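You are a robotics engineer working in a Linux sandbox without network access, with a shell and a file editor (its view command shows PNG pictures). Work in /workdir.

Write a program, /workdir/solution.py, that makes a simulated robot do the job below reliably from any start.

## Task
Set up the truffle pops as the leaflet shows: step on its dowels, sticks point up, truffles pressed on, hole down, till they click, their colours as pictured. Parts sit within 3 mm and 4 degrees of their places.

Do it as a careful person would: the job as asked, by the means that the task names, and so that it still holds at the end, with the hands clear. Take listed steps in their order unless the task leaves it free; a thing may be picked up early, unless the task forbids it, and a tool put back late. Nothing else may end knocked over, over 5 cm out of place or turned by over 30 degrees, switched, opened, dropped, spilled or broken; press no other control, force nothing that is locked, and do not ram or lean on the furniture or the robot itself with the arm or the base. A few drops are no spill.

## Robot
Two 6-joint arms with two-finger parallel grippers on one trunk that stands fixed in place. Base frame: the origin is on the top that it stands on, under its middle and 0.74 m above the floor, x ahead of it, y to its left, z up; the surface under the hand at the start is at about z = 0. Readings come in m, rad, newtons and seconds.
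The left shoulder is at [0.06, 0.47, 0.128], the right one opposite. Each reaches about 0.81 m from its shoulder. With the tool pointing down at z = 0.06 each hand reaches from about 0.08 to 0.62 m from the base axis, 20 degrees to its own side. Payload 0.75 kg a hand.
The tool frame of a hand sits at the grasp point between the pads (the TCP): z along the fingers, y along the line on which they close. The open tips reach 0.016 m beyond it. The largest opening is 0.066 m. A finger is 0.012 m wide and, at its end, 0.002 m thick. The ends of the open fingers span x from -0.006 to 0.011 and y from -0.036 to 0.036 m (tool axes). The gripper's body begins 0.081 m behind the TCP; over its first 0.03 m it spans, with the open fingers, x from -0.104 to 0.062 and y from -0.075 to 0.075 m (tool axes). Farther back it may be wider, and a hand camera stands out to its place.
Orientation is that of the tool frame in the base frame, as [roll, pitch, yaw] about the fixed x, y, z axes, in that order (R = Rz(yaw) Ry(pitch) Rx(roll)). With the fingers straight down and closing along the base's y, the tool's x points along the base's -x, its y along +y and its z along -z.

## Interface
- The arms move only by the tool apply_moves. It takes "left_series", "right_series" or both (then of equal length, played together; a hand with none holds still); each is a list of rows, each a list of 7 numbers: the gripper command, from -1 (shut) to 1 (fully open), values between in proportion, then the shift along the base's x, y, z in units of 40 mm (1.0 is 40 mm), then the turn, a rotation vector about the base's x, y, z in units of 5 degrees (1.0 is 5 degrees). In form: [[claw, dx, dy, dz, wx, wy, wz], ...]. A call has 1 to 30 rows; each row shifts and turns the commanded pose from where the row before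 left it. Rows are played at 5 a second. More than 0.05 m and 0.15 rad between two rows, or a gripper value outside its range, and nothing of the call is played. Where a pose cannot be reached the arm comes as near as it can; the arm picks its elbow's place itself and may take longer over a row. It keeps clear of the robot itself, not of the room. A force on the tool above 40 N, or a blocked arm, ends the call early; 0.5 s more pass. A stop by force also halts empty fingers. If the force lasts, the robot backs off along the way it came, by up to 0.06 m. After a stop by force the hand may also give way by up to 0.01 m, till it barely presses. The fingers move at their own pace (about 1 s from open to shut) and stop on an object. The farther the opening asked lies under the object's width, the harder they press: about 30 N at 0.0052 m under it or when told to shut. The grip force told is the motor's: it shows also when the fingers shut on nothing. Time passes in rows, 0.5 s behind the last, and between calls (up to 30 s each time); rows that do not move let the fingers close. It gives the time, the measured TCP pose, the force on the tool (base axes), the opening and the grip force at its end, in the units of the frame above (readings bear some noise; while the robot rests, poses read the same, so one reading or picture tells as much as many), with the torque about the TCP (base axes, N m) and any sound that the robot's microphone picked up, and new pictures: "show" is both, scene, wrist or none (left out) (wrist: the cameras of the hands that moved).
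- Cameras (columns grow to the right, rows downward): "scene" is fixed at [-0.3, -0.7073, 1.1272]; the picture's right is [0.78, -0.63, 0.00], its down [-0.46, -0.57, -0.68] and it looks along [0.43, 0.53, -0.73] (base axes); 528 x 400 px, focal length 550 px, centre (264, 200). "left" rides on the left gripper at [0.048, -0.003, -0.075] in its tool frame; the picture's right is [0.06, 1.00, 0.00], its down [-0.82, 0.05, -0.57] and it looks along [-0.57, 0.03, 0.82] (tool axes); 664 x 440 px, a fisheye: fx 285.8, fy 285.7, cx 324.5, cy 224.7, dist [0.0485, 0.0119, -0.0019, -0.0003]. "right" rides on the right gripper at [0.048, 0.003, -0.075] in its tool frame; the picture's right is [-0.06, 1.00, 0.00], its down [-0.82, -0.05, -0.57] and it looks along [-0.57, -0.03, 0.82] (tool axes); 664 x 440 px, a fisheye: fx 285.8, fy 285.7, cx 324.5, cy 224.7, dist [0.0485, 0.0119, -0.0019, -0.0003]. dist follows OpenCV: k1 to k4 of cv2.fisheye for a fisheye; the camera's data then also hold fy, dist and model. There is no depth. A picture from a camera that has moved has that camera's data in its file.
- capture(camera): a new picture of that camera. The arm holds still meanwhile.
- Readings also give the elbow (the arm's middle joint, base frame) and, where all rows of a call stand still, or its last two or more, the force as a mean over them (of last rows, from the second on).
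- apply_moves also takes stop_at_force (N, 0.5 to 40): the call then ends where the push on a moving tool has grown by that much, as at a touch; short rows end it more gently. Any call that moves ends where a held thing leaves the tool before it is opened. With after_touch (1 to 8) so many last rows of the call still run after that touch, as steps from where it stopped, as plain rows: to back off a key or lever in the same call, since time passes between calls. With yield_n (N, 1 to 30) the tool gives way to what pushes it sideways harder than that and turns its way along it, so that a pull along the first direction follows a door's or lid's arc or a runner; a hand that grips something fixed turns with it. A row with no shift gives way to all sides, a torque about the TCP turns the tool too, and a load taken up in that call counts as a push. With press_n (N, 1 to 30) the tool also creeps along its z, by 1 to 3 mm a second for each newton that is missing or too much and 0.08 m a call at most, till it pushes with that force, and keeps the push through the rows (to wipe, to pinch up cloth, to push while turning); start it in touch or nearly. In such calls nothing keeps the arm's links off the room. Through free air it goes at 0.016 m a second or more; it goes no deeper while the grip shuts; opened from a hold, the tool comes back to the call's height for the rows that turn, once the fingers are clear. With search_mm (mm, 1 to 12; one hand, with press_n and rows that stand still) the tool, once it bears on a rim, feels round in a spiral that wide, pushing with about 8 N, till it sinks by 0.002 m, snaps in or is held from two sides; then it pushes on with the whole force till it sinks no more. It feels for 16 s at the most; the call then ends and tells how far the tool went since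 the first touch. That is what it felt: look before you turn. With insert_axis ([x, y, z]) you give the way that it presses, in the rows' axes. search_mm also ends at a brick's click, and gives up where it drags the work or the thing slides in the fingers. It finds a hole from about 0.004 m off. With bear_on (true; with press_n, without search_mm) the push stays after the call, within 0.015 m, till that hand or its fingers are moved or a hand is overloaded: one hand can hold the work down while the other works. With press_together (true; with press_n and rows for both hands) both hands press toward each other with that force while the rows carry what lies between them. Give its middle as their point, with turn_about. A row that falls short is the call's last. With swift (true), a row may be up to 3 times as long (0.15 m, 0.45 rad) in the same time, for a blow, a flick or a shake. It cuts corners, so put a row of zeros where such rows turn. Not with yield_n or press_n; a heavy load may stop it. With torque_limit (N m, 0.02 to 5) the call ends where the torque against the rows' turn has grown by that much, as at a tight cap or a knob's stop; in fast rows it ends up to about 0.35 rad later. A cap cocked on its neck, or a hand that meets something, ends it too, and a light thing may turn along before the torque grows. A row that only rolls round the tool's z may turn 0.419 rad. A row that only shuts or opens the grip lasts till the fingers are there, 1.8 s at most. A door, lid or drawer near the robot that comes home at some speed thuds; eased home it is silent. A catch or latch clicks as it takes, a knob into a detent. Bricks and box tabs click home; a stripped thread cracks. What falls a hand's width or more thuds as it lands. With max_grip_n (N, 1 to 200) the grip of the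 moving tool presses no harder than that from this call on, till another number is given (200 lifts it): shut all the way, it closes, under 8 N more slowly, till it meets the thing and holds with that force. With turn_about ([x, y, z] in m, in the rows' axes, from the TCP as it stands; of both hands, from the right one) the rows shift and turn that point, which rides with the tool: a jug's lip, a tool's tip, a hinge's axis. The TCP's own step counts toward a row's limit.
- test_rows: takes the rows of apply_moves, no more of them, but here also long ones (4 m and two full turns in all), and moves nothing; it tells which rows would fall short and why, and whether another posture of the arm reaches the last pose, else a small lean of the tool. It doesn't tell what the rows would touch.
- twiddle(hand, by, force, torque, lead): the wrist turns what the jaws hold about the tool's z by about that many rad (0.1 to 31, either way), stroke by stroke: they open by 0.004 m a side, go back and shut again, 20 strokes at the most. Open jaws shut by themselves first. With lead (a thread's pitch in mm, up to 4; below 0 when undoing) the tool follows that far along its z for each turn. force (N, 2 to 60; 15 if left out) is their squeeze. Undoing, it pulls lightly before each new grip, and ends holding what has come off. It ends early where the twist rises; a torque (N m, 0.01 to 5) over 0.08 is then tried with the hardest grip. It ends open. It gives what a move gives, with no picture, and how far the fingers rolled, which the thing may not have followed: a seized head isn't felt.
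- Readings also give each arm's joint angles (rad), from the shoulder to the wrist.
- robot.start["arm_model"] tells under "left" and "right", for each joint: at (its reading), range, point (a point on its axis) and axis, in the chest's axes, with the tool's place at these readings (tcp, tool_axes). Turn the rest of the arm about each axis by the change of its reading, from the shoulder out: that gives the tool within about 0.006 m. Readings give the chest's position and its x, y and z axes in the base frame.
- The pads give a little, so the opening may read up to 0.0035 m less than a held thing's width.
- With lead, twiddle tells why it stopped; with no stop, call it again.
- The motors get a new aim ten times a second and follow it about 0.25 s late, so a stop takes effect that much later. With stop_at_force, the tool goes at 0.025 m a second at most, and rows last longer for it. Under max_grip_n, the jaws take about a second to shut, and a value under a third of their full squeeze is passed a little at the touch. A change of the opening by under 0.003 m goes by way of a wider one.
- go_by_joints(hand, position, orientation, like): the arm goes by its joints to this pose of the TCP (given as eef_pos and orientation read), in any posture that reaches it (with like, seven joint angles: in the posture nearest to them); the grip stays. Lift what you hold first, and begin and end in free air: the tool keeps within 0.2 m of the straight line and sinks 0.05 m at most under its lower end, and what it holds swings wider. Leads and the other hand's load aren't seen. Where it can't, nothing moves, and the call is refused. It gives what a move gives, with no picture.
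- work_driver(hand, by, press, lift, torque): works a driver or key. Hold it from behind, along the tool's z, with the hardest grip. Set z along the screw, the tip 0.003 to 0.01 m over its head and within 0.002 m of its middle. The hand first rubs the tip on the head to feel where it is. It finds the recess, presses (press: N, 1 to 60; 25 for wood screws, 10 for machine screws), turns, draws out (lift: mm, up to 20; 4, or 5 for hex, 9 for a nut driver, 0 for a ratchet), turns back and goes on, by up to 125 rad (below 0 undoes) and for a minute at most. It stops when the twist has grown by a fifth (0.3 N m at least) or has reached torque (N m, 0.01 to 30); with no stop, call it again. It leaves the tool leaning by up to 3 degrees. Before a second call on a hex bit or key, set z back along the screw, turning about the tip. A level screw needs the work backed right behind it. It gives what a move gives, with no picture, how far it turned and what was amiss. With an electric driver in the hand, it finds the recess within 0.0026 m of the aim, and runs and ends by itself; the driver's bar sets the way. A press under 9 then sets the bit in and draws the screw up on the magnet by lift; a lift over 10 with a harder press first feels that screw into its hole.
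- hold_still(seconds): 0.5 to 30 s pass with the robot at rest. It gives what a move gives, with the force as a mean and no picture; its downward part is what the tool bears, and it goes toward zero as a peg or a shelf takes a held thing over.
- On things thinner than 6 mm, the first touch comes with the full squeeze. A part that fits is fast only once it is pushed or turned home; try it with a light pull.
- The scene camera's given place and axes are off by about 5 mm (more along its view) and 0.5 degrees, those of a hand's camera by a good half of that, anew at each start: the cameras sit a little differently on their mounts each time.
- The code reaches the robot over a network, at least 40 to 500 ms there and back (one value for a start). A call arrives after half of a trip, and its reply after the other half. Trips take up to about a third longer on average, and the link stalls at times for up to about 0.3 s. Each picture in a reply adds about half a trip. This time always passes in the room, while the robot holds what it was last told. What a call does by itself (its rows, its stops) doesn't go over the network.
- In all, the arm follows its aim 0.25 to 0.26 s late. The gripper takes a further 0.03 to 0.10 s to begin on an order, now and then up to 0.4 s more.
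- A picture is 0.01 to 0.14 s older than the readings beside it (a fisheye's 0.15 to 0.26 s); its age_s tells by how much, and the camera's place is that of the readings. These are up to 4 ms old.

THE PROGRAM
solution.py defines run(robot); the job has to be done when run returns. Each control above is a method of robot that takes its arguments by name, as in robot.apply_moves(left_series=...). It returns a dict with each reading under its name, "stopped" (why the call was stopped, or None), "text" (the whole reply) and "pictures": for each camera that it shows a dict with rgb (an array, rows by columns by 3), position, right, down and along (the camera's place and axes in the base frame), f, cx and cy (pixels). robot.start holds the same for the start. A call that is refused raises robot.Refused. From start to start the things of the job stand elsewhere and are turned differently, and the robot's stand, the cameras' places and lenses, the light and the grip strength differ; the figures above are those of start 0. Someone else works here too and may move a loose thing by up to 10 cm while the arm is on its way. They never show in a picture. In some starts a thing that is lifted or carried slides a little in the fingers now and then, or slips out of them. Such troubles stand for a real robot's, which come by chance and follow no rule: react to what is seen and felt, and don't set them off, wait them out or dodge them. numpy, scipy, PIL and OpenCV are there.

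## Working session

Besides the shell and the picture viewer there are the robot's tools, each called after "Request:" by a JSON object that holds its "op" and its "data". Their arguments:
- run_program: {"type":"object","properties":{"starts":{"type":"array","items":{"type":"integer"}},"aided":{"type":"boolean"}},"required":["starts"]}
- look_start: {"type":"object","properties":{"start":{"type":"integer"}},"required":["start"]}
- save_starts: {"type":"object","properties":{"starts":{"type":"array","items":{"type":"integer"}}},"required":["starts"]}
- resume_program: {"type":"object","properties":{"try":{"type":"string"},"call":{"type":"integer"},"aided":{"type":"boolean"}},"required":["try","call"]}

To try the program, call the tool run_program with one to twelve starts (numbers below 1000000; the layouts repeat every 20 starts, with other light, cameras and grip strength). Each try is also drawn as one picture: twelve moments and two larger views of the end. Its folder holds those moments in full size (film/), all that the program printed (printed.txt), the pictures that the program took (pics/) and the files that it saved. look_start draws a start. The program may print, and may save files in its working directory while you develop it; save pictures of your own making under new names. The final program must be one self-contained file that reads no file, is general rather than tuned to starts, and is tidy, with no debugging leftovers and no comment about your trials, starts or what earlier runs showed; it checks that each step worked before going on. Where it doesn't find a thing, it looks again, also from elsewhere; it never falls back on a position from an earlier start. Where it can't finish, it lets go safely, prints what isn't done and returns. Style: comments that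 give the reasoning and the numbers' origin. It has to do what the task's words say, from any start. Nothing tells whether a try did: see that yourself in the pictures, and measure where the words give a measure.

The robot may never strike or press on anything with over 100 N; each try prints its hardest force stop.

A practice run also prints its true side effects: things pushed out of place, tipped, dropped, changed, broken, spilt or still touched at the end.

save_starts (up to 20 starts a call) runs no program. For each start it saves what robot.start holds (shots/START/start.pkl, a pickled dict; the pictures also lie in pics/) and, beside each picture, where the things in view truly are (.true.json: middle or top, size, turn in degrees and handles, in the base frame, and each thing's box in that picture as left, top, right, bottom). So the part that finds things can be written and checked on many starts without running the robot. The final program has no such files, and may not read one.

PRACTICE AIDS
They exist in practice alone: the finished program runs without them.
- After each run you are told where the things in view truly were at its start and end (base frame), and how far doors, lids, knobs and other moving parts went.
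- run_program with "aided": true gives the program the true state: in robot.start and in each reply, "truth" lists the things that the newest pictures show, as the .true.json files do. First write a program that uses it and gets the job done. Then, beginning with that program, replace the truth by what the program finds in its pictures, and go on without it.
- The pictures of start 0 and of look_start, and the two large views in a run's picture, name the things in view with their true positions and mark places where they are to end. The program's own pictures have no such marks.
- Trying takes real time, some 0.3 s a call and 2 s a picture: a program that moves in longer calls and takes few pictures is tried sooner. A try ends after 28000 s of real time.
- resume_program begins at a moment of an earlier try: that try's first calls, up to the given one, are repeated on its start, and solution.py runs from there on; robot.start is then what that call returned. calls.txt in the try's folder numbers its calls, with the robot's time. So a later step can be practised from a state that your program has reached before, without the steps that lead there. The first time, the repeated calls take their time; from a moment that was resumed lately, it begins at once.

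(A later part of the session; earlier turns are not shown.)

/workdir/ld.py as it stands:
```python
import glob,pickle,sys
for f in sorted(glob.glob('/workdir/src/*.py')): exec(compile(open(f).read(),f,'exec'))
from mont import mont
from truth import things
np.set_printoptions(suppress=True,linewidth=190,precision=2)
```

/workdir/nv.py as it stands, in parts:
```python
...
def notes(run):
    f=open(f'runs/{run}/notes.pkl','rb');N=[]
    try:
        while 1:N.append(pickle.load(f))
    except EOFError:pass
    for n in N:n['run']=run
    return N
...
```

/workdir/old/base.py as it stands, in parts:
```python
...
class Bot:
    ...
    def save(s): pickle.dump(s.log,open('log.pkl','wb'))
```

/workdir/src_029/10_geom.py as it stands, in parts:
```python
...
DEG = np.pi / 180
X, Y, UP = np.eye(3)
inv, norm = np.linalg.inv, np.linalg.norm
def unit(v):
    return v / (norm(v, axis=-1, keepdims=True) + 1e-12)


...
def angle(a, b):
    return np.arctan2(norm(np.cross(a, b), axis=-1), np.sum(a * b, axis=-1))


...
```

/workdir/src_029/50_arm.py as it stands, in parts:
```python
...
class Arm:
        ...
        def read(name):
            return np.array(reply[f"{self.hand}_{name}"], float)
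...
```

View /workdir/v/m.png

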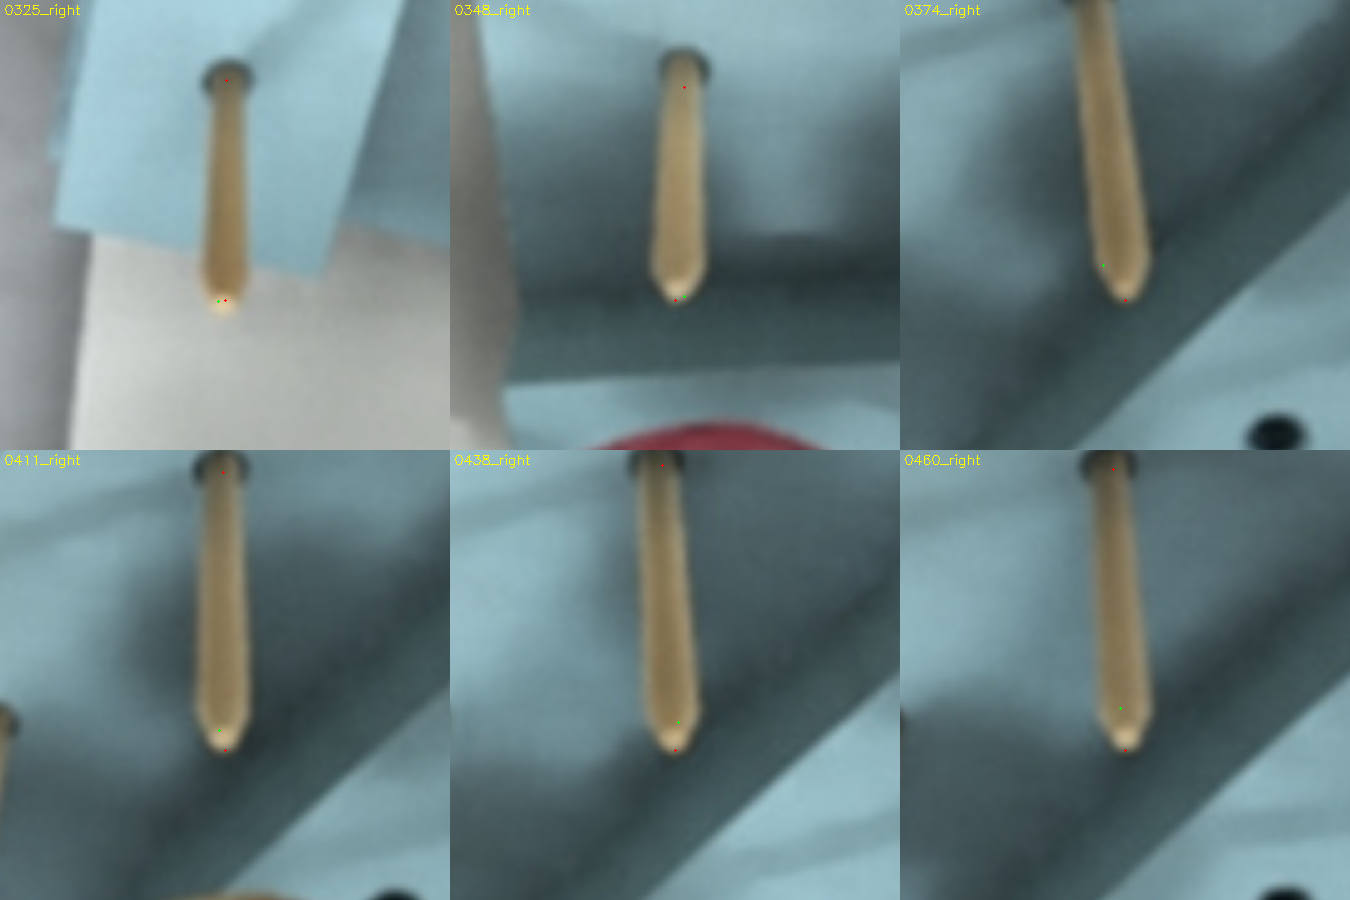

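```bash
cd /workdir && cat > t_pt.py <<'E'
from nv import *
import glob,re
def arr(s):return [np.array(x.split(),float) for x in re.findall(r'\[([-\d. e]+)\]',s)]
R=[]
for d in sorted(glob.glob('runs/02[157]_*')+glob.glob('runs/034_*')):
    N={int(n['id'][:4]):n for n in notes(d[5:]) if n['tag']=='point'}
    L=open(d+'/log.txt').read().splitlines();on=False
    for i,l in enumerate(L):
        on|='TRUFFLE' in l
        if on and ' point ' in l:
            n=N[int(arr(l)[0][0])];eye=inv(n['T0'])[:3,3];away=-unit(eye*[1,1,0]);off=arr(l)[1]
            roll=0;over=None;lost=False
            for m in L[i+1:i+60]:
                if 'settle' in m:roll=0;lost=False
                if 'skin' in m:lost=float(m.split()[-1])<.3
                if 'load moved' in m:roll=arr(m)[2][1]
                if ' over ' in m:over=arr(m)[1];break
                if ' point ' in m or 'SETBACK' in m:break
            if over is not None:R.append([int(d.split('start')[1]),int(n['id'][:4]),off@away,off@np.cross(UP,away),roll,lost,over[2],angle(eye-UP*.1,UP)/DEG])
R=np.array(R);np.save('pt.npy',R);np.set_printoptions(precision=1,suppress=True,linewidth=150)
print(len(R),'along',np.percentile(R[:,2],[1,5,25,50,75,95,99]),'aside',np.percentile(R[:,3],[1,5,25,50,75,95,99]))
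for lo,hi in((-9,-2),(-2,-1),(-1,0),(0,1),(1,2),(2,3),(3,9)):
    s=R[(R[:,2]>=lo)&(R[:,2]<hi)];print(lo,hi,len(s),'roll',s[:,4].mean().round(1),'height',np.median(s[:,6]),'stuck',(s[:,6]>11).sum())
print(R[(np.abs(R[:,4])>6)|(R[:,5]>0)|(R[:,6]>12.3)])
E
python3 t_pt.py
```

```text
Traceback (most recent call last):
  File "/workdir/t_pt.py", line 6, in <module>
    N={int(n['id'][:4]):n for n in notes(d[5:]) if n['tag']=='point'}
                                   ~~~~~^^^^^^^
  File "/workdir/nv.py", line 3, in notes
    f=open(f'runs/{run}/notes.pkl','rb');N=[]
FileNotFoundError: [Errno 2] No such file or directory: 'runs/025_start119/notes.pkl'
```

```bash
cd /workdir && ls && wc -l src/*.py && cat src/70_bench.py
```

```text
D1.pkl
D2.pkl
a1.py
a10.py
a11.py
a12.py
a13.py
a14.py
a15.py
a16.py
a17.py
a18.py
a19.py
a2.py
a3.py
a4.py
a5.py
a6.py
a7.py
a8.py
a9.py
build.py
dev.py
e.py
e1.py
e2.py
e3.py
e4.py
e5.py
e6.py
e7.py
e8.py
e_j.py
ends.py
final_028.py
ld.py
lg.sh
mc.py
mont.py
nv.py
o0.txt
o1.txt
old
old_sol.py
p9.py
pics
plan.py
pv.py
r1.py
r2.py
runs
shots
sk.py
skp.pkl
sl.py
solution.py
src
src013
src015
src017
src_021
src_025
src_026
src_029
st.py
start0
sub.py
t1.py
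t2.py
t_cam.py
t_hue.py
t_pt.py
t_scene.py
truth.py
v
vl.py
vs.py
vt.py
x1.py
x2.py
x3.py
x_body.py
x_click.py
x_up.py
   119 src/10_geom.py
    62 src/20_chain.py
   267 src/30_view.py
   402 src/40_shapes.py
   253 src/50_arm.py
    93 src/60_room.py
   366 src/70_bench.py
   151 src/80_handling.py
   694 src/90_job.py
  2407 total


# ---------------------------------------------------------------------------
# The bench: what lies where, looking for it, and getting about
# ---------------------------------------------------------------------------

ALL_ROUND = np.arange(0, 360, 15) * DEG
NO_WAY = (-np.inf, None)
SPOTS = grid((0.14, 7), (0.3, 15), (0, 0)) + [0.31, 0, BOARD_Z]  # where a truffle might be laid down

# Places and leans from which a hand sees its half of the bench; it can't hover over its own foot.
STRIPS = ((0.16, 0.1, 2), (0.29, 0.1, 2), (0.42, 0.14, 2), (0.44, 0.38, 2), (0.33, 0.38, 2), (0.29, 0.36, -12),
          (0.13, 0.18, -22))


class Truffle:
    def __init__(self, middle, flavour, hole=-UP):
        self.middle, self.flavour, self.hole = middle, flavour, hole
        self.misses = 0


class Bench:
    def __init__(self, robot):
        self.robot = robot
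        chest = robot.start["chest position"]
        self.belief = Belief({hand: Chain(robot.start["arm_model"][hand], chest) for hand in HANDS})
        self.arms = [Arm(robot, hand, self.belief) for hand in HANDS]
        self.blocks = self.belief.blocks
        self.step_on = False
        self.filled = {"holder": set(range(len(SLOTS))), "stand": set()}  # holes that have a stick
        self.topped = set()  # places that have a truffle
        self.truffles = []  # those that lie loose
        self.fallen = None  # the pose of a stick that lies loose
        self.flavours, self.panel = None, np.array([0.52, 0, 0.06])  # the leaflet, near till it is read
        self.flat = np.zeros(len(SPOTS))  # how far round each spot the bench was seen to be bare and smooth

    def other(self, arm):
        return self.arms[arm is self.arms[0]]

    def carrier(self, kind):
        return next((arm for arm in self.arms if arm.load and arm.load.kind == kind), None)

    def socket(self, name, index):
        """The pose of a stick that stands in this hole."""
        return self.blocks[name] @ pose(HOLES[name][index] - UP * DEPTH[name])

    def pop(self, place):
        """The pose of the truffle at this place: the point reaches 1 mm past its middle."""
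        return self.socket("stand", place) @ pose(UP * (STICK_LENGTH - 0.001))

    def shape(self, name):
        return {"stand": stand_shape(self.step_on, self.carrier("step"), self.filled["stand"]),
                "step": step_shape, "holder": holder_shape(self.filled["holder"])}[name]

    # -- getting about ------------------------------------------------------

    def obstacles(self, but=()):
        """All that a hand must miss, leaving out what it is about to touch."""
        found = {name: block_beads(frame, SIZE[name]) for name, frame in self.blocks.items()}
        if self.step_on:
            found["step"] = block_beads(self.blocks["stand"] @ STEP_SEAT, SIZE["step"])
        for name in self.filled.keys() & self.blocks.keys():
            for index in self.filled[name]:
                found[name, index] = stick_beads(self.socket(name, index))
        for place in self.topped:
            found["pop", place] = beads(self.pop(place)[:3, 3], TRUFFLE_RADIUS + 0.002)
        for truffle in self.truffles:
            found[truffle] = beads(truffle.middle, TRUFFLE_RADIUS + 0.001)
        sheet = grid((0, 0), (0.22, 11), (0.14, 7)) + [0, 0.16, 0.08]  # the panel is its lower right corner
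        found["leaflet"] = beads(self.panel + sheet + np.outer(0.005 + 0.3 * sheet[:, 2], X), 0.01)
        found["trunk"] = beads(np.outer(np.arange(0, 0.32, 0.02), UP), 0.05)
        for arm in self.arms:  # the robot keeps its hands 12 cm from each arm's foot
            found[arm] = beads(arm.chain.shoulder + np.outer([-0.1, -0.02, 0.02], UP), [0.12, 0.07, 0.07])
        return np.concatenate([balls for key, balls in found.items() if key not in but])

    @staticmethod
    def lifted(arm, frame, z):
        """The pose raised to at least z; drawn toward the shoulder, or tipped, to stay in reach."""
        frame = at_height(frame, max(z, frame[2, 3]))
        for _ in range(6):
            wrist = arm.chain.to_wrist(frame)
            room = np.sqrt((arm.chain.upper + arm.chain.fore - 0.008) ** 2 - wrist[2] ** 2)
            frame = pose(level(heading(wrist)) * min(0, room - norm(wrist[:2]))) @ frame
            joints = arm.chain.joints(frame)
            joints[4] = min(joints[4], Chain.BEND)
            reached = arm.chain.forward(joints)[0]
            frame[:3, :3] = reached[:3, :3]
        return reached

    def travel(self, arm, target, look=False):
        """Rise, cross and come down, at the least height that clears everything by 2 cm."""
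        other, boxes = self.other(arm), hand_boxes(arm.opening)
        if arm.load:
            boxes = np.concatenate([boxes, arm.load.boxes()])
        low, high = np.split(hand_boxes(other.opening), 2, axis=1)
        other_hand = carry(other.tool, low + (high - low) * (0.5 + grid(*[(0.5, 1)] * 3)))
        obstacles = np.concatenate([self.obstacles(), beads(other_hand, 0.012)])
        start, routes = arm.tool, []
        for z in np.arange(min(start[2, 3], target[2, 3], 0.26), 0.29, 0.02):
            route = arm.chain.swing(self.lifted(arm, start, z), self.lifted(arm, target, z))
            # A truffle, 5 cm high at most, may lie anywhere by now.
            gap = min(min(clearance(frame, boxes, obstacles), lowest(frame, boxes) - 0.04) for frame in route)
            routes.append((gap - 0.02 * z, z, route))
            if gap > 0.02:
                break
        z, route = max(routes, key=lambda tried: tried[0])[1:]
        if max(r[0] for r in routes) < 0.005: say('   tight travel', mm(max(r[0] for r in routes) + 0.02 * z))  #DEV
        rise, fall = ([self.lifted(arm, end, h) for h in np.arange(end[2, 3], z, 0.03)] for end in (start, target))
        arm.go(*rise[1:], *route[::3], route[-1], *fall[:0:-1], target, look=look)

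    def park(self, arm):
        rest = pose([0.30, arm.side * 0.42, 0.23], tool_axes(-arm.side * 12 * DEG, 10 * DEG))
        if norm(rest[:3, 3] - arm.tool[:3, 3]) > 0.03:
            self.travel(arm, rest)

    def best_turn(self, arm, frame, hold, opening, obstacles, turns=ALL_ROUND, toll=lambda tool: 0):
        """How to turn a thing about the z of its pose `frame`, if the tool has it at `hold`.

        Gives the merit and the turn. Merit is the hand's gap to the obstacles, up to 12 mm, less
        a little for a stretched, leaning or twisted arm, and less the `toll` on the tool's pose.
        """
        boxes, best = hand_boxes(opening), NO_WAY
        obstacles = obstacles[norm(obstacles[:, :2] - frame[:2, 3], axis=1) < 0.24 + obstacles[:, 3]]
        wall = max(WALL_Y, abs(frame[1, 3]) + 0.035)  # it stands beyond whatever lies on the counter
        for by in turns:
            tool = frame @ spun(by) @ inv(hold)
            spare = min(arm.chain.spare(tool), arm.chain.spare(raised(tool, 0.06)))
            if spare <= 0 or extent(tool, boxes, arm.side * Y) > wall:
                continue
            elbow, spin = arm.chain.joints(tool)[[2, 5]]
            merit = 0.2 * min(spare, 0.02) - 0.002 * abs(spin) - 0.006 * angle(tool[:3, 2], -UP)
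            merit -= 0.05 * max(0, 0.95 - elbow)  # straighter than this, its height scatters by 3 mm
            merit -= toll(tool)
            if merit + 0.012 > best[0]:
                gap = min(clearance(raised(tool, h), boxes, obstacles) for h in (0, 0.015, 0.035, 0.06))
                gap = min(gap, lowest(tool, boxes[boxes[:, 1, 2] < -0.025]) - BOARD_Z - 0.008)  # over the tray's rim
                if gap > 0.001 and merit + min(gap, 0.012) > best[0]:
                    best = merit + min(gap, 0.012), spun(by)
        return best

    def poor_view(self, arm, name):
        """A toll on poses from which little of a block shows above the fingers."""
        marks = carry(self.blocks[name], grid((0.5, 3), (0.5, 1), (0, 0)) * SIZE[name])

        def toll(tool):
            pixels = arm.view.project(carry(inv(tool @ arm.mount), marks))
            return 0.015 * max(0, 0.45 - np.mean(arm.view.shows(pixels) & (pixels[:, 1] < 190)))
        return toll

    # -- looking --------------------------------------------------------------

    def viewpoint(self, arm, point, height, lean=0, swing=0):
        """A pose whose camera, `height` above `point`, sees it just above the fingertips.

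        The hand is swung about the vertical, and tipped toward the point till that is in reach.
        Where that doesn't do, it looks nearer to the middle of the bench: the picture is wide.
        """
        tips = sorted(np.arange(-48, 64, 4) * DEG, key=abs)
        for aim, tip in itertools.product(np.linspace(point, [0.3, arm.side * 0.15, point[2]], 12), tips):
            outward = heading(aim - arm.chain.shoulder)
            axes = turn(level(outward - np.pi / 2) * tip) @ tool_axes(outward + arm.side * swing * DEG, lean * DEG)
            sight = axes @ [-np.sin(12 * DEG), 0, np.cos(12 * DEG)]
            tool = pose(aim + sight * height / sight[2] - axes @ arm.mount[:3, 3], axes)
            if arm.chain.spare(tool) > 0.005 and extent(tool, hand_boxes(WIDEST), arm.side * Y) < WALL_Y:
                return tool
        raise Setback(f"the {arm.hand} hand can't look at {point.round(2)}")

    def peer(self, arm, point, height, lean=0, swing=0):
        """Look at a point from above, from higher up if something stands in the hand's way."""
        self.park(self.other(arm))
        for height in np.arange(height, height + 0.16, 0.03):
            tool = self.viewpoint(arm, point, height, lean, swing)
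            if clearance(tool, hand_boxes(arm.opening), self.obstacles()) > 0.02:
                break
        self.travel(arm, tool, look=True)

    def peer_across(self, arm, middle, length, height, lean=0):
        """The picture is wide and low, so something long should lie across it."""
        across = (heading(length) - heading(middle - arm.chain.shoulder)) % np.pi - np.pi / 2
        self.peer(arm, middle, height, lean, arm.side * np.clip(across / DEG, -70, 70))

    def free_arm(self, point):
        """The empty hand that is nearest to a point, opened so that its fingers hide little."""
        arm = min(self.arms, key=lambda arm: (arm.load is not None, norm(point - arm.chain.shoulder)))
        arm.set_grip(WIDEST)
        return arm

    def fit(self, arm, name):
        """A block fitted to the arm's newest picture, and how many spots on it show bare board."""
        fit = self.belief.fit(arm, arm.view, name, self.shape(name))
        top = grid((1, 10), (1, 3), (0, 0)) * (SIZE[name] / 2 - 0.003)
        pixels = arm.view.project(carry(fit.pose, top))
        glare = sample(arm.view.raw.max(axis=2), pixels) >= 250  # which bleaches wood, too
        fit.bare = np.sum(arm.view.grey(pixels) * np.where(glare, 0.25, 1))
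        return fit

    def sight(self, arm, name, least=0):
        """Learn from the arm's newest picture where a block is. False if it isn't there."""
        fit = self.fit(arm, name)
        good = fit.edge_count >= least and fit.surprise < 7 and fit.bare < 7
        if not good or fit.bare > 2: say('   sight', name, good, 'bare', fit.bare, 'edges', fit.edge_count, 'surprise', round(fit.surprise, 1)); note('sight', arm.view, name=name, T=fit.pose)  #DEV
        if good:
            self.belief.learn(fit)
            arm.view.frame = arm.camera
        return good

    def rough(self, view, name):
        """Begin anew with a block where a picture shows it, facing as it did before."""
        frame = find_block(view, name, self.blocks.get("stand") if name == "step" else None)
        if frame is not None:
            backward = frame[:3, 0] @ self.blocks.get(name, frame)[:3, 0] < 0
            self.belief.place(name, frame @ spun(np.pi * backward))
        return frame is not None

    def recognise(self, arm, name):
        """Find a block afresh in the arm's newest picture.

        A neighbour of its colour may draw the rough find along its length, so shifts are tried
        too. The holes tell the bare stand's front.
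        """
        def likeness(frame):
            self.blocks[name] = frame
            fit = self.fit(arm, name)
            return fit.edge_count + 50 * fit.hole_count - 20 * fit.bare - 5 * fit.surprise

        if not self.rough(arm.view, name):
            return False
        turns = (0, np.pi) if name == "stand" and not self.step_on else (0,)
        self.blocks[name] = max([self.blocks[name] @ pose(X * shift) @ spun(by)
                                 for shift in (0, 0.02, -0.02, 0.045, -0.045) for by in turns], key=likeness)
        if name != "holder" and not self.step_on and self.fit(arm, name).hole_count < 3:
            return False
        return self.sight(arm, name, least=250)

    def sweep(self):
        """Look down on the whole bench, strip by strip; yields the arm after each picture."""
        for arm in self.arms[::-1]:
            if arm.load is None:
                arm.set_grip(WIDEST)
                for x, y, lean in STRIPS:
                    self.park(self.other(arm))
                    self.travel(arm, pose([x, arm.side * y, 0.23], tool_axes(0, lean * DEG)), look=True)
                    yield arm

    def locate(self, name):
        """Find a block: where it was last, where the scene camera shows it, then everywhere."""
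        def seen_closely():
            for _ in range(3):
                middle, length = self.blocks[name][:3, 3], self.blocks[name][:3, 0]
                arm = self.free_arm(middle)
                self.peer_across(arm, middle, length, 0.24)
                found = self.recognise(arm, name)
                if norm(self.blocks[name][:3, 3] - middle) < 0.04:
                    return found
            return False

        if name in self.blocks and seen_closely():
            return
        if self.rough(self.scene(), name) and seen_closely():
            return
        if not any(self.rough(arm.view, name) and seen_closely() for arm in self.sweep()):
            raise Setback(f"the {name} isn't to be seen")

    def measure_stick(self, view):
        """The pose of a fallen stick that this picture may show, from two closer ones; or None."""
        found = find_stick(view, self.obstacles(but=list(SIZE)))
        say('   stick?', found is not None, round(view.best)); note('lying', view, known=self.obstacles(but=list(SIZE)))  #DEV
        if found is None:
            return None
        ends = view.frame[:3, 3] + found[0] * (0.03 - view.frame[2, 3]) / found[0][:, 2:]
        arm, seen = self.free_arm(ends.mean(axis=0)), []
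        for lean in (20, -12, 4, 36):
            self.peer_across(arm, ends.mean(axis=0), ends[1] - ends[0], 0.14, lean)
            found = find_stick(arm.view, self.obstacles(but=list(SIZE)))
            say('   close', found and round(found[1], 2), round(arm.view.best), mm(arm.camera[:3, 3])); note('lying', arm.view, known=self.obstacles(but=list(SIZE)))  #DEV
            if found is None or abs(found[1]) > 0.9:  # thinner than a point: that end is hidden
                continue
            order = 1 if (found[0][1] - found[0][0]) @ (ends[1] - ends[0]) > 0 else -1
            seen.append((arm.camera[:3, 3], found[0][::order], found[1] * order))
            for earlier in seen[:-1]:
                eyes, rays, tapers = (np.array(both) for both in zip(earlier, seen[-1]))
                foot, point = (crossing(eyes, rays[:, end]) for end in ((0, 1) if tapers.sum() > 0 else (1, 0)))
                say('   pair', mm(foot), mm(point), mm(norm(point - foot)), tapers, tr('stick', (foot + point) / 2))  #DEV
                sound = angle(*rays).min() > 12 * DEG and tapers.prod() > 0  # from two sides, and agreed on the point
                if sound and abs(norm(point - foot) - STICK_LENGTH) < 0.008:
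                    along, side = unit(point - foot), unit(np.cross(UP, point - foot))
                    return pose(foot, np.c_[np.cross(side, along), side, along])
        return None

    def locate_stick(self):
        """Look for a fallen stick along the way that sticks are carried, then everywhere."""
        def looks():
            for share, swing in ((0, 0), (0.5, 0), (1, 0), (0, 60), (1, 60)):
                point = between(self.blocks["holder"], self.blocks["stand"], share, 0)[:3, 3]
                arm = self.free_arm(point)
                self.peer(arm, point, 0.26, swing=swing)
                yield arm
            yield from self.sweep()

        found = (self.measure_stick(arm.view) for arm in looks())
        self.fallen = next((frame for frame in found if frame is not None), None)

    def scene(self):
        for arm in self.arms:
            self.park(arm)
        return View(self.robot.capture(camera="scene")["pictures"]["scene"])

    def note_truffles(self, view):
        """Bring the list of loose truffles up to date with a picture."""
        def steep(point):
            return angle(point - view.frame[:3, 3], -UP) < 50 * DEG

        def on_block(point):
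            return any(np.all(np.abs(carry(inv(frame), point)[:2]) < SIZE[name][:2] / 2 + 0.005)
                       for name, frame in self.blocks.items())

        patch = grid((0.008, 1), (0.008, 1), (0, 0))
        self.truffles = [truffle for truffle in self.truffles
                         if not (steep(truffle.middle) and view.grey(view.pixels(truffle.middle + patch)).all())]
        for middle, ball in find_truffles(view):
            by_size = carry(view.frame, ball.middle)
            doubtful = (on_block(by_size) or on_block(middle)) and ball.cover < 0.7  # wood is much like almond
            if steep(middle) and middle[0] < self.panel[0] + 0.02 and not doubtful:
                middle = by_size if on_block(by_size) else middle
                known = [truffle for truffle in self.truffles
                         if truffle.flavour == ball.flavour and norm((truffle.middle - middle)[:2]) < 0.028]
                if known:
                    known[0].middle = middle
                else:
                    self.truffles.append(Truffle(middle, ball.flavour))

    def search(self, enough):
        """Note the truffles, the flat free spots and the leaflet, strip by strip, till `enough()`."""
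        for arm in self.sweep():
            view = arm.view
            self.note_truffles(view)
            rough = ndimage.maximum_filter(view.roughness(), 11)
            for half in (0.012, 0.02, 0.03):
                pixels = view.pixels(SPOTS[:, None] + grid((half, 3), (half, 3), (0, 0)))
                smooth = np.all(view.grey(pixels) & (sample(rough, pixels) < 0.025), axis=1)
                self.flat = np.maximum(self.flat, half * smooth)
            self.flavours, self.panel = read_leaflet(view) or (self.flavours, self.panel)
            if enough():
                return True
        return False

    def survey(self):
        """Find the blocks, learn both arms' errors on the stand, and read the leaflet."""
        for arm in self.arms:
            mounted = arm.find_mount(View(self.robot.start["pictures"][arm.hand]))
            self.park(arm)
            if not arm.find_mount(arm.look()) and not mounted:
                raise Setback(f"the {arm.hand} camera doesn't show its fingers")
        scene = self.scene()
        for name in SIZE:
            self.rough(scene, name)
        for name in ("holder", "stand", "step"):
            self.locate(name)
        for arm in self.arms:
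            for height, lean, swing in ((0.2, 0, 70), (0.15, 25, 30), (0.17, 10, -35)):
                self.peer(arm, self.blocks["stand"][:3, 3], height, lean, swing)
                self.sight(arm, "stand", least=150) or self.recognise(arm, "stand")
                self.note_truffles(arm.view)
        self.search(lambda: self.flavours and len(self.truffles) >= len(PLACES))
        if not self.flavours:
            raise Setback("the leaflet couldn't be read")
```

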